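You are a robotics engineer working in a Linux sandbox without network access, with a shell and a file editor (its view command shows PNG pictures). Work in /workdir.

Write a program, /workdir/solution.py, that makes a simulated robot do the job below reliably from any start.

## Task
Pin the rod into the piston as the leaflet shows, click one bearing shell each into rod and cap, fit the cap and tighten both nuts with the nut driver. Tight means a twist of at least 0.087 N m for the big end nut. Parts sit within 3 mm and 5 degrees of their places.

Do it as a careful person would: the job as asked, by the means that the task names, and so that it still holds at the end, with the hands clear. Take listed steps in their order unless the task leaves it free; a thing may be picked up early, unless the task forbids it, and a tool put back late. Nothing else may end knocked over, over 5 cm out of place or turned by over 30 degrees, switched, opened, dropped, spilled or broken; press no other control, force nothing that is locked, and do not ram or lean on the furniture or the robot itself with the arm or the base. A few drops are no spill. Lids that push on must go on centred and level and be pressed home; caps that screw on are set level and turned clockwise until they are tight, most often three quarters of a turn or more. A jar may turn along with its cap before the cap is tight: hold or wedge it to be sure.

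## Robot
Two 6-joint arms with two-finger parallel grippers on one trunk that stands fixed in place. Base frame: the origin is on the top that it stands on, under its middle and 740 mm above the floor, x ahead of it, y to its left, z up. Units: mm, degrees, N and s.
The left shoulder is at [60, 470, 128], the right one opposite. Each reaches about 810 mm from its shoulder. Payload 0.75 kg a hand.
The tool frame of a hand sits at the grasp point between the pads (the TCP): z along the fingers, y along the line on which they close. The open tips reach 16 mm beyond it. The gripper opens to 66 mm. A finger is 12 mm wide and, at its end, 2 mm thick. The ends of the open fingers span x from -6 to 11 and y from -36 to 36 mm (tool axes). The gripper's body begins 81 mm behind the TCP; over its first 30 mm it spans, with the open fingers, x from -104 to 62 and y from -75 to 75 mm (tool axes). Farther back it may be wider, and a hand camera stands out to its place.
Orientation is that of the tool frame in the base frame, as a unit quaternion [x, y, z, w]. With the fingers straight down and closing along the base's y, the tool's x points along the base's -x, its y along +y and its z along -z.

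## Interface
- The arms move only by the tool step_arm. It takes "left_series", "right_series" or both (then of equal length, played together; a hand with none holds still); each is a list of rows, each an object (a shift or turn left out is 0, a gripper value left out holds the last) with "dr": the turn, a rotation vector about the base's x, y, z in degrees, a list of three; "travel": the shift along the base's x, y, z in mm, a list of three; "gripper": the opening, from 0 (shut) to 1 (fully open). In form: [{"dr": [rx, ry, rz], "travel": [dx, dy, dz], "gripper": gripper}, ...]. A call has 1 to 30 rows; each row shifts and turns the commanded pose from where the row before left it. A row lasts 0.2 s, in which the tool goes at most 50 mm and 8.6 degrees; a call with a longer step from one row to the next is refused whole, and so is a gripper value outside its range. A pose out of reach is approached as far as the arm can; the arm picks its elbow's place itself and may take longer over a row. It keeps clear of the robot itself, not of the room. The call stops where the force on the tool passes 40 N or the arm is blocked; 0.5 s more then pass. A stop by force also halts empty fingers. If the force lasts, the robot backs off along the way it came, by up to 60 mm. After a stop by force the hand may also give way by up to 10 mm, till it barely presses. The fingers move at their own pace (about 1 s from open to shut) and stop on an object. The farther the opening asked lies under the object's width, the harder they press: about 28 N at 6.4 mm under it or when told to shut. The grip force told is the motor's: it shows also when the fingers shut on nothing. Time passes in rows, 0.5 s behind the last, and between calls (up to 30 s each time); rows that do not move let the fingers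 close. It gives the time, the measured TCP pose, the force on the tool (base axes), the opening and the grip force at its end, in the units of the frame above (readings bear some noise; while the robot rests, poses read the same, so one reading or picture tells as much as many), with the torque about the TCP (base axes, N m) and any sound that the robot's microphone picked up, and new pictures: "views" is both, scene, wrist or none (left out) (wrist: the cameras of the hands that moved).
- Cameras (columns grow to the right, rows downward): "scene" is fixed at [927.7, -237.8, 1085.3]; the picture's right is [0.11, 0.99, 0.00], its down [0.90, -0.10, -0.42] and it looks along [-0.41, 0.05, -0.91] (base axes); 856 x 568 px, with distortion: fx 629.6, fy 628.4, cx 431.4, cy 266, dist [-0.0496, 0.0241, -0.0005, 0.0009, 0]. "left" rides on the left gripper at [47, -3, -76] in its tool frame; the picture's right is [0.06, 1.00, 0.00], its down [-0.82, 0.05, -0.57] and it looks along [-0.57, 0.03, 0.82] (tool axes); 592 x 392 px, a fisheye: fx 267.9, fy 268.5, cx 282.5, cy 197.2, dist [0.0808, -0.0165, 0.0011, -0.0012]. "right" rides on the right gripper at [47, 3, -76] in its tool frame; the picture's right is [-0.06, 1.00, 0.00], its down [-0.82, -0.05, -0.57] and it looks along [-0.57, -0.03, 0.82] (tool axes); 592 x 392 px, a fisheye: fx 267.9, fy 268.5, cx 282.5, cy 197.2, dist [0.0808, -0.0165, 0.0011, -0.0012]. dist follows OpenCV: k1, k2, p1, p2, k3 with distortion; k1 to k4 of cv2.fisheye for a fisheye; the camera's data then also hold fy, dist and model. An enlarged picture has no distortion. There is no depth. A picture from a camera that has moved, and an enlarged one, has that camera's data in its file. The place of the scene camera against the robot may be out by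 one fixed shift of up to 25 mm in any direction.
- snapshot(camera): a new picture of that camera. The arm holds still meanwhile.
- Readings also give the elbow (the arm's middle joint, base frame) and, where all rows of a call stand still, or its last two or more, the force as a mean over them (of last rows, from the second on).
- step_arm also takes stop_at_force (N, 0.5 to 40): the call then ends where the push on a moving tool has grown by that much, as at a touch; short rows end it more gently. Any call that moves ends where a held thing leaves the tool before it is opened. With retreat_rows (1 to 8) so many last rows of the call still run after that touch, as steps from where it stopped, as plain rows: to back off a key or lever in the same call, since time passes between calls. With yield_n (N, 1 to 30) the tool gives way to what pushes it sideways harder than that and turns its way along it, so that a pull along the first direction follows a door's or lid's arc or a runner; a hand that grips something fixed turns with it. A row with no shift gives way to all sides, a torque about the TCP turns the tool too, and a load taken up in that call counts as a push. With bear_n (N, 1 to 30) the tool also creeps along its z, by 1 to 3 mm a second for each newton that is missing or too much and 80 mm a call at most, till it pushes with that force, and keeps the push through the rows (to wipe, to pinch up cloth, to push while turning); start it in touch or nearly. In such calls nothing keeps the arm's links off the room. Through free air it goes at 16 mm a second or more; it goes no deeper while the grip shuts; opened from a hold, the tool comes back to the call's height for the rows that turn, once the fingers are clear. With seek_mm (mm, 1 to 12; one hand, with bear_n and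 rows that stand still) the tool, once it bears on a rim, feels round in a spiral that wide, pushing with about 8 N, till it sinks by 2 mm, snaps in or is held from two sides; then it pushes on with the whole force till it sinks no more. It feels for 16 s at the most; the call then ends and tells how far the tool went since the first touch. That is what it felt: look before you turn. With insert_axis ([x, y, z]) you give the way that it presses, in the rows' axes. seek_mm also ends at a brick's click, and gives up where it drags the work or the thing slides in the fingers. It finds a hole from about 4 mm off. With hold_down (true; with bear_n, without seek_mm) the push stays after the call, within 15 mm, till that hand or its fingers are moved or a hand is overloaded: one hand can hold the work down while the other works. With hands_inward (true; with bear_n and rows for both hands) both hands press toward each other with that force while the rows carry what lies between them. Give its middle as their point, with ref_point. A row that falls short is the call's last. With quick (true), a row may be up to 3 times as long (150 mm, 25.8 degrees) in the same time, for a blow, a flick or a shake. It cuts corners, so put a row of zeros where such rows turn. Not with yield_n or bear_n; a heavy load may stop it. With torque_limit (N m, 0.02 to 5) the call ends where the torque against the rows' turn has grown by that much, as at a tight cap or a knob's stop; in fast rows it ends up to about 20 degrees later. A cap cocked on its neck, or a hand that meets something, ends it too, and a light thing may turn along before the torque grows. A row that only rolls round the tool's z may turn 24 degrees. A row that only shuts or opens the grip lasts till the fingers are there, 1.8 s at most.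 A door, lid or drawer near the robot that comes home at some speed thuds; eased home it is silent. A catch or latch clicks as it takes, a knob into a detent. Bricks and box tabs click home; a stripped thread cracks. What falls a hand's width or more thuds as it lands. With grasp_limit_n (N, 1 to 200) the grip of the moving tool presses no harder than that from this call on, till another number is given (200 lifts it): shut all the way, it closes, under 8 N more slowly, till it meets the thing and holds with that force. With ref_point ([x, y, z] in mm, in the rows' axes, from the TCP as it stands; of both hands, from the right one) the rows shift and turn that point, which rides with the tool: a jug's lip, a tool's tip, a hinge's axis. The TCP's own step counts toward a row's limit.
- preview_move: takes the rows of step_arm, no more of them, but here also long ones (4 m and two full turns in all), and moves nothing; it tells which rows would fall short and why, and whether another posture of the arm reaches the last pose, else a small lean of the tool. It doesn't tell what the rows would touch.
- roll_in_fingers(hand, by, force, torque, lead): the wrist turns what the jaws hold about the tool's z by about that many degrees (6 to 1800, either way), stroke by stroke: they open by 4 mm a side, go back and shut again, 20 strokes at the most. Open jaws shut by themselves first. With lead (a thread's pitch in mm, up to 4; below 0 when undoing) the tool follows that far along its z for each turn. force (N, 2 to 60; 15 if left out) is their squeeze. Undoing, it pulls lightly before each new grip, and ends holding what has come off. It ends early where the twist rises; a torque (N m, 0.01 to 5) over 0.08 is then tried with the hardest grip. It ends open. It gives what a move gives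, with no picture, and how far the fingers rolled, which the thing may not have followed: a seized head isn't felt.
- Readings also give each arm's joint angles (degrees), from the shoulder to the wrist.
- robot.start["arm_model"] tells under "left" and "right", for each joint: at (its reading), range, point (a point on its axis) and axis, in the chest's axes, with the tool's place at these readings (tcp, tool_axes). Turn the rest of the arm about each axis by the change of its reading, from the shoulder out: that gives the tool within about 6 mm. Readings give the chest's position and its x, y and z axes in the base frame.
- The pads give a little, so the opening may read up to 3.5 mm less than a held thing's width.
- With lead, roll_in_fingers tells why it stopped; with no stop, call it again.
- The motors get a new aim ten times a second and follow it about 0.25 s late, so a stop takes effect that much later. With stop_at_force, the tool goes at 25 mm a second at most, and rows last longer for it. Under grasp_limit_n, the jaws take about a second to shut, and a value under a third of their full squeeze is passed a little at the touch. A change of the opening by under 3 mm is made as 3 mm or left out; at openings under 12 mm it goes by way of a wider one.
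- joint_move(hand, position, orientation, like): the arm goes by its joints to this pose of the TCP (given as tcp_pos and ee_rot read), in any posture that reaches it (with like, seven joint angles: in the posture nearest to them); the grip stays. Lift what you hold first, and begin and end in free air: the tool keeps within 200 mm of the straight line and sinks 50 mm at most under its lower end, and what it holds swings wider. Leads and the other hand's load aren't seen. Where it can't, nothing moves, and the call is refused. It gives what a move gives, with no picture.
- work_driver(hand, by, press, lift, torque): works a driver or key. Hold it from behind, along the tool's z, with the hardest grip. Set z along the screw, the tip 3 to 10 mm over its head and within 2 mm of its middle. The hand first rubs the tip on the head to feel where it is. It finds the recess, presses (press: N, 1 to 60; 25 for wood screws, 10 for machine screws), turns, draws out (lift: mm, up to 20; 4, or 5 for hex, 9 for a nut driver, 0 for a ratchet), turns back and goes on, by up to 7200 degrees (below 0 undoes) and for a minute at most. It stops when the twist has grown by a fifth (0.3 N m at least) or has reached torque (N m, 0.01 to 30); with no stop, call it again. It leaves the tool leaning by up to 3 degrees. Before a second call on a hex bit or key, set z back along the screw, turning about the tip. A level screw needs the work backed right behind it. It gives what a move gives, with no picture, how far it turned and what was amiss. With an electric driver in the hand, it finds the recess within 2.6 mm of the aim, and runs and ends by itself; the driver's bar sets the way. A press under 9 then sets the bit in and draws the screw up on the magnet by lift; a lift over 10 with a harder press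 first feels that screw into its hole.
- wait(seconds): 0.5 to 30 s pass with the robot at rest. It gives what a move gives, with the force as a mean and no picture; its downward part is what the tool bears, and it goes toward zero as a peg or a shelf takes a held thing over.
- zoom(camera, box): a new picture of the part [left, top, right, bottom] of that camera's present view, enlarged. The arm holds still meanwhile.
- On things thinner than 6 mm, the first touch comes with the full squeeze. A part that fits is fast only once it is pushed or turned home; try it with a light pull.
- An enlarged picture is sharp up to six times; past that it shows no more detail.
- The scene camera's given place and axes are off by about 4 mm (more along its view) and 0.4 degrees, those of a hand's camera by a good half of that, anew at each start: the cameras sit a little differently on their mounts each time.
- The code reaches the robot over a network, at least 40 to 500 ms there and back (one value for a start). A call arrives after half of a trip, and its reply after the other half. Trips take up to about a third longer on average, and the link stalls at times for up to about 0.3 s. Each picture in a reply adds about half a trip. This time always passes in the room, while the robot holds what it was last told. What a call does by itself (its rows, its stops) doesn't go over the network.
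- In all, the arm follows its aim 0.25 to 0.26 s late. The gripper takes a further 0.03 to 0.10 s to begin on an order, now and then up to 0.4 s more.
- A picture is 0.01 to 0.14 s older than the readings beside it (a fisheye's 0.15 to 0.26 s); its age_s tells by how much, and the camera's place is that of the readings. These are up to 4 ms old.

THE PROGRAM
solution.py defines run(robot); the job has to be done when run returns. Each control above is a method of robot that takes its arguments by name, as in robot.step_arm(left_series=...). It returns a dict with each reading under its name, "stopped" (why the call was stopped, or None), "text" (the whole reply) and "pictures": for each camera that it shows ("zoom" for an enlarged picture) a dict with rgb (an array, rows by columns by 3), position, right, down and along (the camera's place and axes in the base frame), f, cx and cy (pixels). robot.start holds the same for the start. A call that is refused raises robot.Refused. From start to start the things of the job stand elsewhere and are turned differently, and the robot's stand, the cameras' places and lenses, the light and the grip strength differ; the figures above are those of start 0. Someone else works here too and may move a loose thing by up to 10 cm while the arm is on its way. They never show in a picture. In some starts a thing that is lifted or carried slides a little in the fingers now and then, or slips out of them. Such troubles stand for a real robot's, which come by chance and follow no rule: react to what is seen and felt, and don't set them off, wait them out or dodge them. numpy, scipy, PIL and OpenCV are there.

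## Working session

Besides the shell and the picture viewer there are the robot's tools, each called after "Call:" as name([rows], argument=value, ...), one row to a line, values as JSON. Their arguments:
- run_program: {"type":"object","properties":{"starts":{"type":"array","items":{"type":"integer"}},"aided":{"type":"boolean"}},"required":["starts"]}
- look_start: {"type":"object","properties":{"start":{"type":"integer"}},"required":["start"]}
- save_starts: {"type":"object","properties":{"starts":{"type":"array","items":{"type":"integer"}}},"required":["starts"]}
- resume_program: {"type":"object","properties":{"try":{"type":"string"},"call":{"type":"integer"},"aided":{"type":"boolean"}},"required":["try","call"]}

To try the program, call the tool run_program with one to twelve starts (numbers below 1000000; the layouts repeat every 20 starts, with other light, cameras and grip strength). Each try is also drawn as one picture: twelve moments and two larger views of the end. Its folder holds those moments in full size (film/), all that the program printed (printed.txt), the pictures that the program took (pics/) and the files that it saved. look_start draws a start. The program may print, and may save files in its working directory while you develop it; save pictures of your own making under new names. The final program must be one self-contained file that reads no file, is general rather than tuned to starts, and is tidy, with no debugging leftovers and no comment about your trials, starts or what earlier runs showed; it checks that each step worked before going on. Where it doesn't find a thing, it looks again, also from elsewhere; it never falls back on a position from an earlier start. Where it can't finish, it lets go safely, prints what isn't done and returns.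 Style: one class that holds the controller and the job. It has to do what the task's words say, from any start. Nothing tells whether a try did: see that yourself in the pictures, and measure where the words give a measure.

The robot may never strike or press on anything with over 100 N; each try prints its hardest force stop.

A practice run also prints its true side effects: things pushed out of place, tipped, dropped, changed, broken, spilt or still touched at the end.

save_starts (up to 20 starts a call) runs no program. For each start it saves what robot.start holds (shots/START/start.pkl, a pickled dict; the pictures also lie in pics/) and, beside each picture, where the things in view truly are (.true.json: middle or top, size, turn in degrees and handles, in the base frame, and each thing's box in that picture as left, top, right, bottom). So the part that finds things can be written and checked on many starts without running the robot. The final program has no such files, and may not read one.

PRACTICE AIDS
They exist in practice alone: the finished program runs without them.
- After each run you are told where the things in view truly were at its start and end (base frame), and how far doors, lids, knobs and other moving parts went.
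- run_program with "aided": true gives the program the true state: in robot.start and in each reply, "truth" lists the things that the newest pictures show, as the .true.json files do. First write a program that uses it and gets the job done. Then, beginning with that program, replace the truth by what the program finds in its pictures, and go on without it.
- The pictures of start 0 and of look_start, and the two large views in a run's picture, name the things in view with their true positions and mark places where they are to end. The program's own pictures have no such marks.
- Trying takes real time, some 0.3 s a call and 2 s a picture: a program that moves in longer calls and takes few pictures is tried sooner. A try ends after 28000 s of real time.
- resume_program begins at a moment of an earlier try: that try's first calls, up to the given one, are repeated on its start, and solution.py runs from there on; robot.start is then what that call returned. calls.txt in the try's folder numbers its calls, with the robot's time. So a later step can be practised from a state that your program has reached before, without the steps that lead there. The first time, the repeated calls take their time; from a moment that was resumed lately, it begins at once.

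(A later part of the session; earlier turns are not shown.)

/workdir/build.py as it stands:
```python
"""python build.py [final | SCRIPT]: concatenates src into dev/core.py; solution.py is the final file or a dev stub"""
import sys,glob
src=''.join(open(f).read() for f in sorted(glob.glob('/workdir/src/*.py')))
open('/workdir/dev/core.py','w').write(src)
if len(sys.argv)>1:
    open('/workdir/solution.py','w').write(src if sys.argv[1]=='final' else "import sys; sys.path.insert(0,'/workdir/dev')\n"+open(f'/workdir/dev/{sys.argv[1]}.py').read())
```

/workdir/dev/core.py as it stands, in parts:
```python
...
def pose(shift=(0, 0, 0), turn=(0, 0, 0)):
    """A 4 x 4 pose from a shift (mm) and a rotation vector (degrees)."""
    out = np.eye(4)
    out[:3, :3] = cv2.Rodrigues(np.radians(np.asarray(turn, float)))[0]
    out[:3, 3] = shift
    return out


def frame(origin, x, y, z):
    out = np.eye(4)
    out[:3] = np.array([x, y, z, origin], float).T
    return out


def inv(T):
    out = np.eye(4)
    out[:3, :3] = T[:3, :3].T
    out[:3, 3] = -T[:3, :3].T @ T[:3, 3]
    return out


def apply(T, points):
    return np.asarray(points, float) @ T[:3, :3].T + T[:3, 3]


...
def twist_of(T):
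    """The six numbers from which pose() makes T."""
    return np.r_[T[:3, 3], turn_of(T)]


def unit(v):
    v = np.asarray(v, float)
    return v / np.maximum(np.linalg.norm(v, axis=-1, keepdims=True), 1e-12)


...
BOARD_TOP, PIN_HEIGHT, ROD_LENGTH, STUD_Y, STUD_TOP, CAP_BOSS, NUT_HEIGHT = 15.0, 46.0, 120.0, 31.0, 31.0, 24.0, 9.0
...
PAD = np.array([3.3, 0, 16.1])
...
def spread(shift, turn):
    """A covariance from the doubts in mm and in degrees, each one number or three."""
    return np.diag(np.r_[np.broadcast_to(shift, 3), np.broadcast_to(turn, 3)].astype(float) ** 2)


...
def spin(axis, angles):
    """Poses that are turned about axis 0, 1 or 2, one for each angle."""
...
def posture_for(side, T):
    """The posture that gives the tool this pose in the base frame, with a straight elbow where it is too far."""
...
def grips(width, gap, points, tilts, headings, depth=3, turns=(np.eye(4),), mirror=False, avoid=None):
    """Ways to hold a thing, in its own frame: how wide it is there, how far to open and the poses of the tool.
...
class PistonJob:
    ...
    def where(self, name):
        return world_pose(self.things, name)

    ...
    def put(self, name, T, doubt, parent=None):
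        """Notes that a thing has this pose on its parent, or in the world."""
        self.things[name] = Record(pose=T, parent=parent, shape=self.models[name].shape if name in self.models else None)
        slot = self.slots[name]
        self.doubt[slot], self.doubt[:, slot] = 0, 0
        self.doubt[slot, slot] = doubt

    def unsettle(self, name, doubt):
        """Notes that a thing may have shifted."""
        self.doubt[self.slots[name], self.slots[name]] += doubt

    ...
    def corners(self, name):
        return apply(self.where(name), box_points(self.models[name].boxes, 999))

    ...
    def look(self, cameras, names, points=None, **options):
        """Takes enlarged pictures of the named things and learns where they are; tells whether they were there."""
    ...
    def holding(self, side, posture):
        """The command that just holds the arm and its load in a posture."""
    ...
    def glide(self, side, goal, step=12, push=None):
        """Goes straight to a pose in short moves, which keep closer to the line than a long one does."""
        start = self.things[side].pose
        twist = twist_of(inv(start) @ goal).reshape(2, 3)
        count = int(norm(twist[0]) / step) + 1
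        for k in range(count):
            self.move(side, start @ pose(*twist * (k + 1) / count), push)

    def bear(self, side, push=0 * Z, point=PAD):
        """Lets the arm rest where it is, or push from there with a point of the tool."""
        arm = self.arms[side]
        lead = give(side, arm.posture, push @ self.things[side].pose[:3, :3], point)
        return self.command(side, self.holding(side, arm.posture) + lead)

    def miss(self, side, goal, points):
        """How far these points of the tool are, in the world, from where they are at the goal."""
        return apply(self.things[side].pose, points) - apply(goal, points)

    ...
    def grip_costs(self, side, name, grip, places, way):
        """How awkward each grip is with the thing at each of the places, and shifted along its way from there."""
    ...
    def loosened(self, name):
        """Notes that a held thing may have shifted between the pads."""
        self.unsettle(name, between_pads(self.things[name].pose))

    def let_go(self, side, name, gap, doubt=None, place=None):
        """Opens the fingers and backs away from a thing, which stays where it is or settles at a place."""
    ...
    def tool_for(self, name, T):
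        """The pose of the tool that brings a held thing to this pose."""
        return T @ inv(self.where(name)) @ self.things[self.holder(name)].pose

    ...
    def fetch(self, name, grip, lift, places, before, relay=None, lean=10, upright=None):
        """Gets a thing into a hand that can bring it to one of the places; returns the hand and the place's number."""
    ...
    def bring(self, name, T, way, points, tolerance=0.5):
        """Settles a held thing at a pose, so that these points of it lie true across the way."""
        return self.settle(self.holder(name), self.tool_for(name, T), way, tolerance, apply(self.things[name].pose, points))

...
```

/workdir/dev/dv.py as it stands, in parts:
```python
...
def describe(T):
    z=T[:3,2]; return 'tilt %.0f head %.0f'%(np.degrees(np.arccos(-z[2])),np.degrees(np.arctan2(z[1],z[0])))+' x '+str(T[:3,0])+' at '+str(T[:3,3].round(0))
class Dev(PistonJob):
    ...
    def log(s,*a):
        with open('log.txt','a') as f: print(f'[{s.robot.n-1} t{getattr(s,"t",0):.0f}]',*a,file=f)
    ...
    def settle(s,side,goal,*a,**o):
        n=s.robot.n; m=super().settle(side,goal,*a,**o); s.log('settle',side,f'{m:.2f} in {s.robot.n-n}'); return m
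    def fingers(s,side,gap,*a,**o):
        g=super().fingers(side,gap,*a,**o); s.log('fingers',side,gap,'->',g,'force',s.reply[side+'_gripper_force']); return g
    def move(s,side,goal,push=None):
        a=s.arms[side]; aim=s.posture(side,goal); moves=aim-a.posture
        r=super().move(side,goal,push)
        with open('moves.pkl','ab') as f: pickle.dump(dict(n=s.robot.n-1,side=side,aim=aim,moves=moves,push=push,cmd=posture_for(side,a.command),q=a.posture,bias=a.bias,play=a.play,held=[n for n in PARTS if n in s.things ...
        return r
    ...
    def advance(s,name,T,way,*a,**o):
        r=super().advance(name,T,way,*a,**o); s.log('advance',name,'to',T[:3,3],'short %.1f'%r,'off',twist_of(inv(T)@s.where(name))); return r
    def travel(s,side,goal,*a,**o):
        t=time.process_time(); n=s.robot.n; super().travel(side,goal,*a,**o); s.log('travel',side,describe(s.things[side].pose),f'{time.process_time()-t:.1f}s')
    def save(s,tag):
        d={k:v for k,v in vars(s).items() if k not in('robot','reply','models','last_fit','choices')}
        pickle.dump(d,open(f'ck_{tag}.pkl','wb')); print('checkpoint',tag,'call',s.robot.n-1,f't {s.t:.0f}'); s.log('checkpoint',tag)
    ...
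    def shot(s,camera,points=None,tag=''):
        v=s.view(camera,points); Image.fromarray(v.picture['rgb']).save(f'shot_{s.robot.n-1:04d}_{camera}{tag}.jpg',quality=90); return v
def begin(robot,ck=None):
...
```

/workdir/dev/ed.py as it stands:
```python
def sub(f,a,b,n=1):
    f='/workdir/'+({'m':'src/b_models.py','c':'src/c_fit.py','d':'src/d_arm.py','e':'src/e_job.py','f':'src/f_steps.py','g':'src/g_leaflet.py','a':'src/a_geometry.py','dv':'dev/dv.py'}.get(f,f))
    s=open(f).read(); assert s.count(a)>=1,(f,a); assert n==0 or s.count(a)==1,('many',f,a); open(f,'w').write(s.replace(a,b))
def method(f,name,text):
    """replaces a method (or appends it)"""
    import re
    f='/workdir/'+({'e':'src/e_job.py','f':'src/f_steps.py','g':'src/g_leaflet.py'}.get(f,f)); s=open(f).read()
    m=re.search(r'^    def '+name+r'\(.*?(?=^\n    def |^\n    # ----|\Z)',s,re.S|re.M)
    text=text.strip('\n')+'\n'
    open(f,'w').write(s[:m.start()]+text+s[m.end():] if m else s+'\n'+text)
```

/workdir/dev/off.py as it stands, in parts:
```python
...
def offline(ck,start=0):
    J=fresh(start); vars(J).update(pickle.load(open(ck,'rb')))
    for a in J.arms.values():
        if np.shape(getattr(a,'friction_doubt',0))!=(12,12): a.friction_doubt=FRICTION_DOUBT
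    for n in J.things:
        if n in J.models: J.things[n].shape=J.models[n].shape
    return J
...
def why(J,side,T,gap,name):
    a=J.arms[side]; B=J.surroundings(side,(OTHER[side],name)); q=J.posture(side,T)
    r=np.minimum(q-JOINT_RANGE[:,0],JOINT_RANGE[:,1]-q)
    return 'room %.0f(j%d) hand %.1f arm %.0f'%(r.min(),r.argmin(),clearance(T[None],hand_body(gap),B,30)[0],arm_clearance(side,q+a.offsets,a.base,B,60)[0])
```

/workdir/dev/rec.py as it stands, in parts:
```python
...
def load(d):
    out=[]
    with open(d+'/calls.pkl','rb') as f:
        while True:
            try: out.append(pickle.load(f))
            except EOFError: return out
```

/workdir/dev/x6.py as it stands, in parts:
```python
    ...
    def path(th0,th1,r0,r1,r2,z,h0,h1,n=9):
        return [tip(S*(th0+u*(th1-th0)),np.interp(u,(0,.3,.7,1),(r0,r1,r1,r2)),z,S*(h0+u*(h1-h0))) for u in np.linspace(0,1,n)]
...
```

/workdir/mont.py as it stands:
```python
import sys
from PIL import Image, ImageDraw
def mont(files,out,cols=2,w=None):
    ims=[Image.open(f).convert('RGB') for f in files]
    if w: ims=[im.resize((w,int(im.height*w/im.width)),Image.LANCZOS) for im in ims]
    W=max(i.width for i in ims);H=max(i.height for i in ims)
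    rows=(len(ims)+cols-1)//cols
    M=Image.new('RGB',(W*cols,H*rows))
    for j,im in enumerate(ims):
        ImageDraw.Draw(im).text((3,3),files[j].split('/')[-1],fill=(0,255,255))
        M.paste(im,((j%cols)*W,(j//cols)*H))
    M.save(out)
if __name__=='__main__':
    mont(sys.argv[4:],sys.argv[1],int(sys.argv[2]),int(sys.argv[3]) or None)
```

```bash
cd /workdir/dev; python - <<'E'
from ed import *
method('g','set_rod','''
    def rod_seat(self):
        """Where the rod belongs: its small end at the piston's bore and its big end between the fixture's posts."""
        bore = apply(self.where("piston"), PIN_HEIGHT * Z)
        up = unit((PIN_HEIGHT + ROD_LENGTH) * Z - bore)
        across = unit(np.cross(up, 2 * X - self.where("piston")[:3, 0]))
        return frame(bore + ROD_LENGTH * up, np.cross(across, up), across, up)

    def rod_offset(self):
        """How far the rod's small end lies from the middle of the piston's bore, in the piston's axes."""
        return apply(inv(self.where("piston")) @ self.where("rod"), -ROD_LENGTH * Z) - PIN_HEIGHT * Z

    def set_rod(self):
        """Stands the rod in the piston, its small end between the bosses."""
        boxes = self.models["rod"].boxes
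        shank = grips(21.5, 30, [(0, 0, z) for z in (-56, -63, -70)], range(45, 86, 5), (0, 180), avoid=boxes)
        ring = grips(20, 32, [(0, 0, -33)], range(0, 61, 5), (90, -90), depth=4, avoid=boxes)
        turns, small_end = spin(2, [0, 180]), [(0, 8, -133), (0, -8, -133)]
        side, k = self.fetch("rod", shank, [42 * Z], self.rod_seat() @ turns, [42 * Z], ring)

        def above(height):
            return pose(height * Z) @ self.rod_seat() @ turns[k]

        self.travel(side, self.tool_for("rod", above(44)))
        for _ in range(4):
            self.look([side, "scene"], ["rod", "piston"])
            self.bring("rod", above(35), -Z, small_end)
            if all(self.advance("rod", above(height), -Z) < 2.5 for height in (27, 19, 12, 5)):
                break
            self.advance("rod", above(40), Z)
            self.loosened("rod")
        for _ in range(4):
            self.look([side], ["rod", "piston"])
            self.bring("rod", above(2), -Z, small_end, 0.4)
            self.advance("rod", above(-1.5), -Z)
            self.bear(side)
            self.look([side], ["rod", "piston"])
            self.log("rod offset", self.rod_offset())
            if abs(self.rod_offset()[1]) < 0.6:
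                break
            self.advance("rod", above(5), Z)
        self.let_go(side, "rod", shank.gap, spread(0.5, 0.4))
        self.look([side, "scene"], ["rod", "piston"])
        self.log("rod offset", self.rod_offset(), twist_of(self.where("rod")))

    def insert_pin(self):
        """Slides the pin through the piston's bosses and the rod."""
        end = grips(18, 25, [(23.5, 0, 0)], range(20, 56, 5), [180], 4, turns=spin(0, range(0, 360, 30)))
        middle = grips(18, 25, [(x, 0, 0) for x in (0, 2, 4)], range(5, 36, 5), [0], 4, turns=spin(0, range(-10, 26, 5)))
        rolls = pose((15, 0, PIN_HEIGHT)) @ spin(0, range(0, 360, 5))
        side, k = self.fetch("pin", end, [25 * Z], self.where("piston") @ rolls, [-50 * X], middle, lean=90)
        return side, rolls[k]
''')
E
cat > x3.py <<'E'
from dv import *
import traceback,re
def run(robot):
    s=re.search(r'start(\d+)',os.getcwd()).group(1)
    J=begin(robot,f'/workdir/runs/040_start{s}/ck_turned.pkl')
    try:
        J.set_rod(); J.save('rod')
        side,J.roll=J.insert_pin(); J.side=side
        J.travel(side,J.tool_for('pin',J.where('piston')@pose(60*X)@J.roll)); J.look([side,'scene'],['pin','piston','rod']); J.save('mouth')
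    except Exception: J.log(traceback.format_exc()[-700:])
E
cd ..; python build.py x3
```

```text
(no output)
```

Call:
resume_program(try="040_start0", call=92)

```text
start 0: the program ran to its end; ended at 294 s after 93 calls; force stops 0; side effects: pr pin is still touched; picture: runs/041_start0/film.png
truly, at the start (base frame, mm): forged piston rod middle [485.0, -130.0, 100.0], turned 90.0 degrees; wrist pin middle [615.0, -120.0, 35.0], turned 90.0 degrees; big end cap middle [485.0, 190.0, 34.0], turned 90.0 degrees; bearing shell middle [615.0, -240.0, 35.0], turned 90.0 degrees; bearing shell middle [515.0, -240.0, 35.0], turned 90.0 degrees; big end nut middle [395.0, 108.0, 20.0], turned 117.0 degrees; big end nut middle [457.0, 264.0, 20.0], turned -54.0 degrees; mailer leaflet middle [233.0, -860.0, 173.0], turned 90.0 degrees; piston leaflet middle [243.0, -34.0, 133.0], turned 90.0 degrees; stubby nut driver middle [575.0, 310.0, 64.0], turned 90.0 degrees; piston parts board middle [535.0, 30.0, 81.0], turned 90.0 degrees; slipper piston middle [555.0, 30.0, 41.0], turned 90.0 degrees; cylinder head leaflet middle [27.0, -860.0, 173.0], turned 90.0 degrees
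truly, at the end (base frame, mm): forged piston rod middle [555.0, 29.0, 113.0], turned 90.0 degrees; wrist pin middle [472.0, -5.0, 281.0], turned 129.0 degrees; big end cap middle [485.0, 190.0, 34.0], turned 90.0 degrees; bearing shell middle [615.0, -241.0, 35.0], turned 90.0 degrees; bearing shell middle [515.0, -241.0, 35.0], turned 90.0 degrees; big end nut middle [395.0, 108.0, 20.0], turned 117.0 degrees; big end nut middle [457.0, 264.0, 20.0], turned -54.0 degrees; slipper piston middle [555.0, 30.0, 41.0], turned -90.0 degrees; piston parts board middle [535.0, 30.0, 81.0], turned 90.0 degrees; piston leaflet middle [243.0, -34.0, 133.0], turned 90.0 degrees; stubby nut driver middle [575.0, 310.0, 64.0], turned 90.0 degrees
checkpoint rod call 150 t 231
```

```bash
cd /workdir; cat runs/041_start0/log.txt | cut -c1-190
```

```text
[92 t145] choose rod [('ld', 252.4), ('lp', 3634.5), ('rd', 165.2), ('rp', 29.4)] tilt 40 head 90 x [-0.   -0.77 -0.64] at [ -70. -165.  130.] 0.2s
[94 t156] travel left tilt 9 head -43 x [-0.85  0.51 -0.16] at [-253.  325.  335.] 0.1s
[95 t161] travel right tilt 40 head 90 x [ 0.01 -0.77 -0.64] at [ -70. -189.  162.] 0.1s
[96 t161] look right ok rod:0.93/253 board:0.80/528 0.1s
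[98 t163] look right ok rod:0.89/207 board:0.84/451 0.1s
[99 t165] settle right 0.49 in 1
[100 t167] fingers right 0 -> 19.6 force 28.2
[105 t171] look right ok rod:0.70/215 board:0.88/410 0.6s
[105 t171]       right [-0.66  0.11 -0.54  0.03 -0.18  0.09]
[106 t176] travel right tilt 45 head 70 x [-0.23 -0.67 -0.71] at [-102.  -78.  324.] 0.2s
[108 t182] travel left tilt 75 head -18 x [-0.21  0.17 -0.96] at [-148.  -55.  293.] 0.0s
[109 t182] look left ok rod:0.83/322 board:1.00/19 0.1s
[111 t184] look left ok rod:0.78/304 board:0.73/11 0.1s
[113 t187] settle left 0.74 in 2
[115 t189] settle left 0.55 in 1
[116 t191] fingers left 0 -> 20.4 force 27.6
[118 t193] fingers right 32 -> 31.6 force 0.2
[120 t198] travel right tilt 8 head 29 x [-0.88 -0.45 -0.14] at [-250. -388.  337.] 0.1s
[121 t198] look left ok rod:0.80/272 0.1s
[121 t198]       rod [ 0.25  0.26  0.7  -0.13  0.25 -0.1 ]
[122 t202] travel left tilt 75 head -0 x [-0.26  0.   -0.97] at [-11.   1. 148.] 0.1s
[124 t202] look left scene ok rod:0.84/820 piston:0.89/406 board:0.79/1103 0.2s
[124 t202]       left [ 0.72 -0.04  0.3  -0.18  0.17  0.13]
[131 t212] settle left 0.41 in 7
[132 t213] advance rod to [  0.    -0.   193.08] short -0.2 off [-0.39 -0.34 -0.21 -0.11 -0.09  0.14]
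[133 t214] advance rod to [  0.    -0.   185.08] short -1.0 off [-0.22 -0.12 -0.98 -0.06 -0.15 -0.  ]
[134 t215] advance rod to [  0.    -0.   178.08] short 0.3 off [-0.07  0.47  0.25 -0.03 -0.25  0.01]
[135 t216] advance rod to [  0.    -0.   171.08] short -0.3 off [ 0.27  0.42 -0.27  0.23  0.09  0.01]
[136 t216] look left ok rod:0.88/244 piston:0.82/270 board:0.94/176 0.2s
[136 t216]       left [ 0.85  0.11 -0.5  -0.05  0.06  0.02]
[142 t224] settle left 0.38 in 6
[143 t226] advance rod to [  0.    -0.   164.66] short 0.3 off [-0.15 -0.14  0.27  0.15 -0.04  0.1 ]
[145 t227] look left ok rod:0.88/196 piston:0.75/251 board:0.96/170 0.0s
[145 t227] rod offset [-0.07  0.12 -0.95]
[147 t230] fingers left 30 -> 30.4 force 0.0
[150 t231] look left scene ok rod:0.92/732 piston:0.84/682 board:0.93/1279 0.2s
[150 t231]       rod [-0.48 -0.79  0.02  0.36 -0.28  0.09]
[150 t231]       left [ 0.97  0.79  0.02 -0.13  0.16  0.06]
[150 t231] rod offset [ 0.03  0.14 -0.83] [ -0.05  -1.33 165.2    0.7    0.01   0.04]
[150 t231] checkpoint rod
[150 t231] choose pin [('ld', 22900.7), ('lp', 22926.7), ('rd', 23008.1), ('rp', 6.1)] tilt 29 head 58 x [-0.97  0.11 -0.23] at [  60. -155.   46.] 3.4s
[151 t242] travel left tilt 10 head -42 x [-0.84  0.51 -0.17] at [-253.  323.  338.] 0.1s
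[152 t247] travel right tilt 29 head 57 x [-0.96  0.11 -0.24] at [  51. -171.   80.] 0.1s
[153 t247] look right ok pin:0.90/183 board:0.95/142 0.1s
[155 t249] look right ok pin:0.92/189 board:0.95/117 0.0s
[162 t258] settle right 0.68 in 7
[164 t260] settle right 0.67 in 1
[165 t261] fingers right 0 -> 16.8 force 27.2
[169 t265] look right ok pin:0.92/192 board:0.71/125 0.1s
[170 t270] travel right tilt 92 head 105 x [-0.96 -0.26 -0.05] at [-77. -43. 283.] 0.1s
[172 t276] travel left tilt 82 head -90 x [-1.   -0.01  0.01] at [-60.  30. 290.] 0.0s
[173 t276] look left ok pin:0.92/160 0.1s
[175 t277] look left ok pin:0.92/152 0.1s
[177 t280] settle left 0.36 in 2
[179 t283] settle left 0.67 in 1
[180 t284] fingers left 0 -> 16.6 force 28.1
[182 t287] fingers right 25 -> 24.8 force 0.1
[184 t293] travel right tilt 8 head 30 x [-0.88 -0.45 -0.14] at [-251. -389.  336.] 0.1s
[185 t293] look left ok pin:0.93/161 board:1.00/21 0.1s
[185 t293]       pin [ 0.26 -0.51  0.59  0.37  1.25  0.77]
[185 t293] :
  File "solution.py", line 10, in run
    J.travel(side,J.tool_for('pin',J.where('piston')@pose(60*X)@J.roll)); J.look([side,'scene'],['pin','piston','rod']); J.save('mouth')
    ~~~~~~~~^^^^^^^^^^^^^^^^^^^^^^^^^^^^^^^^^^^^^^^^^^^^^^^^^^^^^^^^^^^^
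  File "/workdir/dev/dv.py", line 55, in travel
    t=time.process_time(); n=s.robot.n; super().travel(side,goal,*a,**o); s.log('travel',side,describe(s.things[side].pose),f'{time.process_time()-t:.1f}s')
                                        ~~~~~~~~~~~~~~^^^^^^^^^^^^^^^^^^
  File "/workdir/dev/core.py", line 1317, in travel
    raise Unfinished(f"there is no free way for the {side} arm")
core.Unfinished: there is no free way for the left arm
```

```bash
cd /workdir/dev; cat > /tmp/d6.py <<'E'
import sys; sys.path.insert(0,'/workdir/dev')
from off import *
J=offline('/workdir/runs/041_start0/ck_rod.pkl')
end = grips(18, 25, [(23.5, 0, 0)], range(20, 56, 5), [180], 4, turns=spin(0, range(0, 360, 30)))
rolls = pose((15, 0, PIN_HEIGHT)) @ spin(0, range(0, 360, 5))
P=J.where('piston')@rolls
c=J.grip_costs('left','pin',end,P,[-50*X])
for f in np.argsort(c.ravel())[:200:12]:
    i,k=np.unravel_index(f,c.shape); W=P[i]@end.poses[k]
    print(round(c[i,k],2),describe(W),' | '.join(why(J,'left',pose(-d*X)@W,18,'pin') for d in (0,50,60)))
E
python /tmp/d6.py
```

```text
0.49 tilt 30 head -0 x [ 0.87 -0.01  0.5 ] at [-47.   1.  55.] room 15(j1) hand 3.3 arm 39 | room 22(j1) hand 4.4 arm 26 | room 24(j1) hand -4.3 arm 22
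0.66 tilt 25 head -0 x [ 0.91 -0.01  0.42] at [-47.   1.  56.] room 11(j2) hand 3.4 arm 43 | room 21(j1) hand 16.5 arm 32 | room 22(j1) hand 7.8 arm 29
0.76 tilt 30 head -9 x [0.87 0.04 0.5 ] at [-47.   1.  55.] room 18(j1) hand 3.3 arm 49 | room 25(j1) hand 3.7 arm 32 | room 26(j1) hand -5.0 arm 28
1.16 tilt 42 head -18 x [-0.77 -0.16 -0.62] at [-44.   4.  57.] room 23(j4) hand 2.6 arm 49 | room 23(j4) hand 22.6 arm 20 | room 23(j4) hand 22.6 arm 14
1.18 tilt 44 head -23 x [-0.77 -0.21 -0.6 ] at [-44.   4.  57.] room 17(j4) hand 3.2 arm 51 | room 17(j4) hand 21.9 arm 20 | room 17(j4) hand 21.9 arm 14
1.32 tilt 40 head -6 x [-0.77 -0.05 -0.64] at [-44.   2.  57.] room 21(j1) hand 2.6 arm 38 | room 26(j1) hand 24.1 arm 19 | room 27(j1) hand 24.1 arm 13
1.59 tilt 46 head -27 x [-0.77 -0.27 -0.58] at [-44.   5.  56.] room 11(j4) hand 3.2 arm 51 | room 11(j4) hand 21.4 arm 21 | room 11(j4) hand 21.4 arm 16
1.62 tilt 40 head -0 x [-0.77  0.   -0.64] at [-44.   1.  58.] room 18(j1) hand 3.2 arm 30 | room 24(j1) hand 24.9 arm 13 | room 25(j1) hand 24.9 arm 8
1.72 tilt 41 head -12 x [-0.77 -0.11 -0.63] at [-44.   3.  57.] room 23(j1) hand 2.3 arm 44 | room 28(j1) hand 23.3 arm 20 | room 29(j4) hand 23.3 arm 14
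2.12 tilt 48 head -63 x [-0.94 -0.24 -0.24] at [-39.   9.  55.] room 11(j4) hand 2.3 arm 60 | room 5(j4) hand 12.7 arm 60 | room 4(j4) hand 15.1 arm 60
2.13 tilt 30 head 8 x [ 0.87 -0.05  0.5 ] at [-47.  -0.  55.] room 11(j2) hand 3.3 arm 29 | room 19(j1) hand 2.9 arm 18 | room 21(j1) hand -5.8 arm 14
2.82 tilt 45 head -36 x [-0.82 -0.28 -0.49] at [-43.   6.  56.] room 6(j4) hand 3.2 arm 60 | room 4(j4) hand 21.0 arm 36 | room 4(j4) hand 21.0 arm 29
2.89 tilt 40 head 6 x [-0.77  0.06 -0.64] at [-44.  -0.  57.] room 15(j1) hand 3.2 arm 24 | room 21(j1) hand 24.1 arm 8 | room 23(j1) hand 24.1 arm 4
2.93 tilt 47 head -15 x [-0.71 -0.18 -0.68] at [-45.   3.  57.] room 22(j4) hand 3.2 arm 39 | room 23(j4) hand 22.5 arm 8 | room 24(j4) hand 22.5 arm 1
3.0 tilt 46 head -10 x [-0.71 -0.12 -0.69] at [-45.   2.  57.] room 23(j1) hand 3.2 arm 35 | room 28(j1) hand 23.2 arm 7 | room 29(j4) hand 23.2 arm 1
3.17 tilt 48 head -19 x [-0.71 -0.24 -0.66] at [-45.   4.  56.] room 17(j4) hand 3.2 arm 39 | room 18(j4) hand 21.9 arm 8 | room 19(j4) hand 21.7 arm 1
3.21 tilt 50 head -23 x [-0.71 -0.29 -0.64] at [-45.   5.  56.] room 12(j4) hand 3.2 arm 38 | room 13(j4) hand 21.3 arm 8 | room 14(j4) hand 18.6 arm 3
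```

```bash
cd /workdir/dev; python - <<'E'
from ed import *
method('g','insert_pin','''
    def insert_pin(self):
        """Slides the pin through the piston's bosses and the rod."""
        end = grips(18, 25, [(23.5, 0, 0)], range(20, 56, 5), [180], 4, turns=spin(0, range(0, 360, 30)))
        middle = grips(18, 25, [(x, 0, 0) for x in (0, 2, 4)], range(5, 36, 5), [0], 4, turns=spin(0, range(-10, 26, 5)))
        rolls, before = pose((15, 0, PIN_HEIGHT)) @ spin(0, range(0, 360, 5)), [-46 * X, 10 * Z - 52 * X]
        side, k = self.fetch("pin", end, [25 * Z], self.where("piston") @ rolls, before, middle, lean=90)
        self.travel(side, self.tool_for("pin", pose(before[1]) @ self.where("piston") @ rolls[k]))
        return side, rolls[k]
''')
E
cat > x3.py <<'E'
from dv import *
import traceback,re
def run(robot):
    J=begin(robot,f'/workdir/runs/041_start0/ck_rod.pkl')
    try:
        side,roll=J.insert_pin(); J.side,J.roll=side,roll; a=J.arms[side]
        at=lambda out: J.where('piston')@pose((out-15)*X)@roll
        def rep(t):
            d=inv(J.where('piston')@pose(46*Z))@J.where('pin'); J.log(t,'front',apply(d,-28*X),'back',apply(d,28*X),'lead',(posture_for(side,a.command)-J.holding(side,a.posture)),'F',a.force)
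        J.look([side,'scene'],['pin','piston','rod']); J.save('mouth')
        J.move(side,J.tool_for('pin',at(62)))
        J.look([side,'scene'],['pin','piston'])
        J.bring('pin',at(58.5),X,[-28*X],0.5); rep(58.5)
        J.look([side],['pin','piston']); rep('look')
        f=1
        for out in (56,53.5,50,45,41,37,33,26,20,15):
            for n in range(3):
                short=J.advance('pin',at(out),X,f); rep((out,f))
                if short<1.5: break
                f+=2
            else: break
            if out in (53.5,41,33): J.loosened('pin'); J.look([side],['pin','piston']); rep('look')
        J.loosened('pin'); J.unsettle('piston',spread((0.5,0.5,0.05),(0.1,0.1,1))); J.look([side,'scene'],['pin','piston']); rep('look'); J.save('in')
    except Exception: J.log(traceback.format_exc()[-700:])
E
cd ..; python build.py x3
```

```text
(no output)
```

Call:
resume_program(try="041_start0", call=150)

```text
start 0: the program ran to its end; ended at 331 s after 65 calls; force stops 0; side effects: pr pin is still touched; picture: runs/042_start0/film.png
truly, at the start (base frame, mm): forged piston rod middle [485.0, -130.0, 100.0], turned 90.0 degrees; wrist pin middle [615.0, -120.0, 35.0], turned 90.0 degrees; big end cap middle [485.0, 190.0, 34.0], turned 90.0 degrees; bearing shell middle [615.0, -240.0, 35.0], turned 90.0 degrees; bearing shell middle [515.0, -240.0, 35.0], turned 90.0 degrees; big end nut middle [395.0, 108.0, 20.0], turned 117.0 degrees; big end nut middle [457.0, 264.0, 20.0], turned -54.0 degrees; mailer leaflet middle [233.0, -860.0, 173.0], turned 90.0 degrees; piston leaflet middle [243.0, -34.0, 133.0], turned 90.0 degrees; stubby nut driver middle [575.0, 310.0, 64.0], turned 90.0 degrees; piston parts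 board middle [535.0, 30.0, 81.0], turned 90.0 degrees; slipper piston middle [555.0, 30.0, 41.0], turned 90.0 degrees; cylinder head leaflet middle [27.0, -860.0, 173.0], turned 90.0 degrees
truly, at the end (base frame, mm): forged piston rod middle [556.0, 29.0, 113.0], turned 90.0 degrees; wrist pin middle [540.0, 30.0, 46.0], turned 90.0 degrees; big end cap middle [485.0, 190.0, 34.0], turned 90.0 degrees; bearing shell middle [615.0, -241.0, 35.0], turned 90.0 degrees; bearing shell middle [515.0, -241.0, 35.0], turned 90.0 degrees; big end nut middle [395.0, 108.0, 20.0], turned 117.0 degrees; big end nut middle [457.0, 264.0, 20.0], turned -54.0 degrees; piston parts board middle [535.0, 30.0, 81.0], turned 90.0 degrees; slipper piston middle [556.0, 30.0, 41.0], turned -90.0 degrees; piston leaflet middle [243.0, -34.0, 133.0], turned 90.0 degrees; stubby nut driver middle [575.0, 310.0, 64.0], turned 90.0 degrees
checkpoint mouth call 183 t 300
checkpoint in call 211 t 330
```

```bash
cd /workdir; sed -n '/checkpoint mouth/,$p' runs/042_start0/log.txt | cut -c1-200
```

```text
[183 t300] checkpoint mouth
[186 t302] look left scene ok board:0.82/1054 pin:0.90/183 piston:0.65/429 0.4s
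[194 t314] settle left 0.23 in 8
[194 t314] 58.5 front [30.47  0.23  0.02] back [86.47  0.16  0.02] lead [ 0.18  0.96 -0.39 -0.19  0.13  0.07] F [-7.3  9.8  0.3]
[195 t314] look left ok board:0.82/172 pin:0.94/148 piston:0.62/173 0.3s
[195 t314] look front [30.67  0.13 -0.16] back [86.67  0.19 -0.01] lead [ 0.18  0.96 -0.39 -0.19  0.13  0.07] F [-7.3  9.8  0.3]
[196 t316] advance pin to [-56.08   0.46  46.07] short -1.0 off [-1.01  2.22 -0.12 -0.17 -0.04 -0.12]
[196 t316] (56, 1) front [26.99 -2.28 -0.07] back [82.99 -2.16 -0.09] lead [ 0.27  1.1  -0.71  0.07  0.09  0.13] F [-6.   8.7  1.4]
[197 t317] advance pin to [-53.58   0.45  46.06] short -0.7 off [-0.65  0.8   0.37 -0.06 -0.05  0.09]
[197 t317] (53.5, 1) front [24.85 -0.73 -0.41] back [80.85 -0.81 -0.46] lead [ 0.36  1.02 -0.65 -0.14  0.31  0.05] F [-7.1  8.5  0.5]
[198 t317] look left ok board:0.85/183 pin:0.94/120 piston:0.65/208 0.3s
[198 t317] look front [25.18 -0.57 -0.14] back [81.18 -0.63 -0.27] lead [ 0.36  1.02 -0.65 -0.14  0.31  0.05] F [-7.1  8.5  0.5]
[199 t319] advance pin to [-50.07   0.49  46.09] short -1.0 off [-0.99  0.47 -0.28  0.04 -0.15  0.21]
[199 t319] (50, 1) front [21.01 -0.4   0.32] back [77.01 -0.59  0.15] lead [ 0.33  1.11 -0.72 -0.2   0.53  0.01] F [-7.8  9.6 -0.3]
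[200 t320] advance pin to [-45.07   0.46  46.09] short -0.5 off [-0.51  0.24 -0.34  0.12 -0.12  0.17]
[200 t320] (45, 1) front [16.49 -0.2   0.38] back [72.49 -0.35  0.25] lead [ 0.37  1.17 -0.79 -0.15  0.59  0.1 ] F [-8.5  9.7 -0.3]
[201 t321] advance pin to [-41.07   0.44  46.08] short -0.6 off [-0.65  0.39 -0.15  0.13 -0.11  0.16]
[201 t321] (41, 1) front [12.35 -0.32  0.18] back [68.35 -0.47  0.05] lead [ 0.34  1.16 -0.82 -0.11  0.63  0.07] F [-7.8 10.5 -0.1]
[202 t321] look left ok board:0.83/196 pin:0.88/92 piston:0.73/316 0.2s
[202 t321] look front [12.41 -0.29  0.17] back [68.41 -0.49  0.07] lead [ 0.34  1.16 -0.82 -0.11  0.63  0.07] F [-7.8 10.5 -0.1]
[203 t323] advance pin to [-37.03   0.51  46.12] short -1.3 off [-1.31  0.3  -0.06  0.12 -0.06  0.32]
[203 t323] (37, 1) front [ 7.69 -0.16  0.08] back [63.69 -0.46 -0.01] lead [ 0.26  1.09 -0.69  0.04  0.65 -0.25] F [-8.7 11.4 -0.3]
[204 t324] advance pin to [-33.03   0.49  46.12] short 1.7 off [ 1.67 -0.21 -0.18 -0.11 -0.04  0.05]
[204 t324] (33, 1) front [6.67 0.21 0.22] back [62.67  0.17  0.18] lead [ 0.63  1.2  -0.81 -0.22  0.21  0.34] F [-10.2  12.7  -0.5]
[205 t326] advance pin to [-33.03   0.49  46.12] short 1.4 off [ 1.42 -0.36 -0.2   0.12  0.13 -0.13]
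[205 t326] (33, 3) front [6.42 0.28 0.16] back [62.42  0.4   0.29] lead [ 1.06  1.08 -0.65  0.29 -0.22  0.33] F [-10.3   9.2   0.3]
[206 t326] look left ok board:0.83/195 pin:0.89/79 piston:0.64/284 0.3s
[206 t326] look front [ 6.71 -0.01  0.05] back [62.71  0.14 -0.14] lead [ 1.06  1.08 -0.65  0.29 -0.22  0.33] F [-10.3   9.2   0.3]
[207 t328] advance pin to [-25.67   0.27  46.24] short 1.1 off [ 1.08 -0.75  0.56 -0.18 -0.02  0.09]
[207 t328] (26, 3) front [-0.92  0.84 -0.48] back [55.08  0.75 -0.51] lead [ 1.13  0.92 -0.52 -0.07  0.05  0.27] F [-12.4  11.1   0.6]
[208 t329] advance pin to [-19.67   0.25  46.21] short 1.2 off [ 1.23 -0.66  0.72 -0.11  0.03  0.05]
[208 t329] (20, 3) front [-6.77  0.75 -0.67] back [49.23  0.7  -0.65] lead [ 1.11  0.96 -0.6   0.02  0.07  0.29] F [-10.8  12.3  -0.2]
[209 t330] advance pin to [-14.67   0.22  46.19] short 1.0 off [ 0.97 -0.82  0.58 -0.02  0.04  0.07]
[209 t330] (15, 3) front [-12.03   0.9   -0.52] back [43.97  0.83 -0.49] lead [ 1.08  0.96 -0.57  0.12  0.13  0.22] F [-11.9  12.2   0.3]
[211 t330] look left scene ok board:0.91/1103 pin:0.89/39 piston:0.83/706 0.2s
[211 t330]       piston [-0.84  0.49 -0.07  0.02  0.09  0.4 ]
[211 t330] look front [-11.32   0.04  -0.25] back [44.68 -0.02 -0.36] lead [ 1.08  0.96 -0.57  0.12  0.13  0.22] F [-11.9  12.2   0.3]
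[211 t330] checkpoint in
```

```bash
cd /workdir; cd dev; python - <<'E'
from ed import *
method('g','insert_pin','''
    def insert_pin(self):
        """Slides the pin through the near boss and the rod."""
        end = grips(18, 25, [(23.5, 0, 0)], range(20, 56, 5), [180], 4, turns=spin(0, range(0, 360, 30)))
        middle = grips(18, 25, [(x, 0, 0) for x in (0, 2, 4)], range(5, 36, 5), [0], 4, turns=spin(0, range(-10, 26, 5)))
        rolls, before = pose(PIN_HEIGHT * Z) @ spin(0, range(0, 360, 5)), [-46 * X, 10 * Z - 52 * X]
        side, k = self.fetch("pin", end, [25 * Z], self.where("piston") @ pose(15 * X) @ rolls, before, middle, lean=90)

        def out_by(distance):
            return self.where("piston") @ pose(distance * X) @ rolls[k]

        self.travel(side, self.tool_for("pin", pose(before[1]) @ out_by(15)))
        for _ in range(5):
            self.look([side, "scene"], ["pin", "piston", "rod"])
            self.move(side, self.tool_for("pin", out_by(62)))
            self.look([side], ["pin", "piston"])
            self.bring("pin", out_by(58.5), X, [-28 * X])
            if self.feed("pin", [out_by(d) for d in (56, 53.5, 50)], X, (0, 1, 3)):
                if self.feed("pin", [out_by(d) for d in (45, 41, 37, 33, 27, 21, 15)], X, (1, 3, 5, 7)):
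                    break
            self.glide(side, self.tool_for("pin", out_by(64)), 6)
            self.loosened("pin")
        self.let_go(side, "pin", end.gap, spread(0.5, 0.2), out_by(apply(inv(out_by(0)), self.where("pin")[:3, 3])[0]))
        return side

    def push_pin(self, side):
        """Pushes the pin home, with the shut fingertips in its hollow end."""
        tips = grips(0, 0, [(26.5, 0, PIN_HEIGHT - 4.5)], range(38, 56, 4), range(160, 201, 10), 0)
        self.put("pin", inv(self.where("piston")) @ self.where("pin"), spread((1, 0.1, 0.1), 0.1), "piston")
        T = tips.poses[self.grip_costs(side, "piston", tips, [self.where("piston")], [-26 * X])[0].argmin()]
        self.fingers(side, 0)
        self.travel(side, self.where("piston") @ pose(26 * X) @ T)
        self.look([side], ["pin", "piston"])
        self.settle(side, self.where("piston") @ pose(22 * X) @ T, X, 0.8)
        for distance, force in ((17, 0), (12, 1), (7, 2), (3, 2), (0, 3), (0, 6), (0, 9)):
            r = self.move(side, self.where("piston") @ pose(distance * X) @ T, force * X)
            self.log("push", distance, force, twist_of(inv(self.where("piston") @ pose(distance * X)) @ self.things[side].pose @ inv(T)), self.miss(side, self.where("piston") @ T, PAD), self.arms[side].force, r["text"][-100:])
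        self.bear(side)
        self.move(side, self.where("piston") @ pose(14 * X) @ T)
        self.put("pin", pose(PIN_HEIGHT * Z), spread((2, 0.1, 0.1), 0.1), "piston")
        self.unsettle("piston", spread((0.5, 0.5, 0.05), (0.1, 0.1, 1)))
        self.look([side, "scene"], ["pin", "piston"])
        self.log("pin", twist_of(self.things["pin"].pose))
''')
method('f','feed','''
    def feed(self, name, places, way, forces):
        """Moves a held thing on through these poses, pushing harder where it sticks; tells whether it came through."""
        forces = list(forces)
        for T in places:
            while self.advance(name, T, way, forces[0]) > 1.9:
                del forces[0]
                if not forces:
                    return False
        return True
''')
E
cat > x3.py <<'E'
from dv import *
import traceback,re
def run(robot):
    J=begin(robot,f'/workdir/runs/042_start0/ck_in.pkl')
    try:
        side=J.side
        J.let_go(side,'pin',25,spread(0.5,0.2)); J.push_pin(side); J.shot(side,J.corners('piston')); J.save('pinned')
    except Exception: J.log(traceback.format_exc()[-700:])
E
cd ..; python build.py x3
```

```text
(no output)
```

Call:
resume_program(try="042_start0", call=211)

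```text
start 0: the program ran to its end; ended at 354 s after 19 calls; force stops 0; side effects: none; picture: runs/043_start0/film.png
truly, at the start (base frame, mm): forged piston rod middle [485.0, -130.0, 100.0], turned 90.0 degrees; wrist pin middle [615.0, -120.0, 35.0], turned 90.0 degrees; big end cap middle [485.0, 190.0, 34.0], turned 90.0 degrees; bearing shell middle [615.0, -240.0, 35.0], turned 90.0 degrees; bearing shell middle [515.0, -240.0, 35.0], turned 90.0 degrees; big end nut middle [395.0, 108.0, 20.0], turned 117.0 degrees; big end nut middle [457.0, 264.0, 20.0], turned -54.0 degrees; mailer leaflet middle [233.0, -860.0, 173.0], turned 90.0 degrees; piston leaflet middle [243.0, -34.0, 133.0], turned 90.0 degrees; stubby nut driver middle [575.0, 310.0, 64.0], turned 90.0 degrees; piston parts board middle [535.0, 30.0, 81.0], turned 90.0 degrees; slipper piston middle [555.0, 30.0, 41.0], turned 90.0 degrees; cylinder head leaflet middle [27.0, -860.0, 173.0], turned 90.0 degrees
truly, at the end (base frame, mm): forged piston rod middle [556.0, 29.0, 113.0], turned 90.0 degrees; wrist pin middle [554.0, 30.0, 46.0], turned 90.0 degrees; big end cap middle [485.0, 190.0, 34.0], turned 90.0 degrees; bearing shell middle [615.0, -241.0, 35.0], turned 90.0 degrees; bearing shell middle [515.0, -241.0, 35.0], turned 90.0 degrees; big end nut middle [457.0, 264.0, 20.0], turned -54.0 degrees; piston parts board middle [535.0, 30.0, 81.0], turned 90.0 degrees; slipper piston middle [556.0, 30.0, 41.0], turned -90.0 degrees; piston leaflet middle [243.0, -34.0, 133.0], turned 90.0 degrees; stubby nut driver middle [575.0, 310.0, 64.0], turned 90.0 degrees
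checkpoint pinned call 230 t 350
```

```bash
cd /workdir; cut -c1-260 runs/043_start0/log.txt; ls runs/043_start0; grep -n "sound\|click\|thud" -r runs/043_start0/calls.txt | head; python - <<'E'
import pickle
f=open('/workdir/runs/043_start0/calls.pkl','rb')
while 1:
    try: c=pickle.load(f)
    except EOFError: break
print(type(c), c if len(str(c))<1500 else str(c)[:1500])
E
```

```text
[213 t332] fingers left 25 -> 24.8 force 0.1
[215 t335] fingers left 0 -> 0.0 force 21.2
[216 t337] travel left tilt 37 head -20 x [ 0.75 -0.28  0.61] at [-65.   5.  48.] 0.1s
[217 t337] look left ok piston:0.74/354 pin:0.95/90 board:0.86/221 0.5s
[218 t339] settle left 0.56 in 1
[219 t340] push 17 0 [ 5.1   4.38 -1.11 -0.1  -0.34 -0.72] [-21.83  -4.18  -0.89] [-9.8 10.7  0.9] 
chest position: [-0.2, -0.1, 128.3]
chest axes: [[1.0, 0.0, 0.0], [0.0, 1.0, 0.0], [0.0, 0.0, 1.0]]
[220 t341] push 12 1 [ 7.44  7.76 -0.92 -0.11 -0.04 -0.94] [-19.39  -7.47  -0.85] [-9.   7.7  0.5] 
chest position: [-0.2, -0.1, 128.3]
chest axes: [[1.0, 0.0, 0.0], [0.0, 1.0, 0.0], [0.0, 0.0, 1.0]]
[221 t342] push 7 2 [ 7.6   7.29 -0.51 -0.17  0.02 -1.28] [-14.59  -6.87  -0.48] [-9.8  7.8  1.2] 
chest position: [-0.2, -0.1, 128.3]
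chest axes: [[1.0, 0.0, 0.0], [0.0, 1.0, 0.0], [0.0, 0.0, 1.0]]
[222 t344] push 3 2 [ 6.66  7.77 -0.2   0.13 -0.04 -1.15] [-9.6  -7.17 -0.16] [-10.    8.7   0.4] 
chest position: [-0.2, -0.1, 128.3]
chest axes: [[1.0, 0.0, 0.0], [0.0, 1.0, 0.0], [0.0, 0.0, 1.0]]
[223 t345] push 0 3 [ 6.71  7.78 -0.08 -0.12 -0.11 -0.94] [-6.6  -7.45 -0.01] [-12.6   9.3   0.6] 
chest position: [-0.2, -0.1, 128.3]
chest axes: [[1.0, 0.0, 0.0], [0.0, 1.0, 0.0], [0.0, 0.0, 1.0]]
[224 t346] push 0 6 [ 6.54  7.79 -0.25 -0.08  0.01 -1.05] [-6.52 -7.38 -0.24] [  4.1 -13.4  -2.3] 
chest position: [-0.2, -0.1, 128.3]
chest axes: [[1.0, 0.0, 0.0], [0.0, 1.0, 0.0], [0.0, 0.0, 1.0]]
[225 t347] push 0 9 [ 6.33  7.43  0.09 -0.07  0.09 -0.95] [-6.36 -7.06  0.06] [  1.7 -12.2  -4. ] 
chest position: [-0.2, -0.1, 128.3]
chest axes: [[1.0, 0.0, 0.0], [0.0, 1.0, 0.0], [0.0, 0.0, 1.0]]
[229 t350] look left scene FAIL piston:0.83/785 pin:0.59/26 board:0.91/1120 1.1s
[229 t350]       pin [-2.14 -0.01 -0.    0.   -0.    0.01]
[229 t350] look left scene FAIL piston:0.83/784 pin:0.59/24 board:0.91/1120 0.9s
[229 t350]       pin [-2.01  0.35 -0.23 -0.    0.07 -0.36]
[229 t350] pin [ 0.  0. 46.  0.  0.  0.]
[230 t350] checkpoint pinned
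calls.pkl
calls.txt
ck_pinned.pkl
film
film.png
log.txt
look_0217_left.jpg
look_0229_left.jpg
look_0229_scene.jpg
moves.pkl
pics
printed.txt
shot_0230_left.jpg
solution.py
<class 'tuple'> (230, 'zoom', {'camera': 'left', 'box': [138, 0, 377, 239]}, {'stopped': None, 'text': '1.96 times; it has an f, cx and cy of its own', '1.96 times; it has an f, cx and cy of its own': '', 'pictures': {'zoom': {'position': array([489.2,  33.3, 144.8]), 'right': array([-0.2591, -0.9629,  0.0754]), 'down': array([-0.9643,  0.2536, -0.0764]), 'along': array([ 0.0544, -0.0925, -0.9942]), 'f': 525.6, 'cx': 366.1, 'cy': 500.6, 'age_s': 0.175}}}, 4.440752744674683)
```

```bash
cd /workdir; python mont.py pics/m.png 2 900 runs/043_start0/look_0217_left.jpg runs/043_start0/look_0229_left.jpg runs/043_start0/look_0229_scene.jpg runs/043_start0/shot_0230_left.jpg; cat runs/043_start0/calls.txt | tail -22 | cut -c1-200
```

```text
209 328.1 s joint_move
210 328.5 s zoom
211 329.1 s zoom
212 330.5 s joint_move
213 331.9 s step_arm
214 333.1 s joint_move
215 334.8 s step_arm
216 336.7 s step_arm
217 337.2 s zoom
218 339.0 s joint_move
219 340.1 s joint_move
220 341.2 s joint_move
221 342.4 s joint_move
222 343.6 s joint_move
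223 344.7 s joint_move
224 345.9 s joint_move
225 347.1 s joint_move
226 348.4 s joint_move
227 349.5 s joint_move
228 349.9 s zoom
229 350.4 s zoom
230 353.1 s zoom
```

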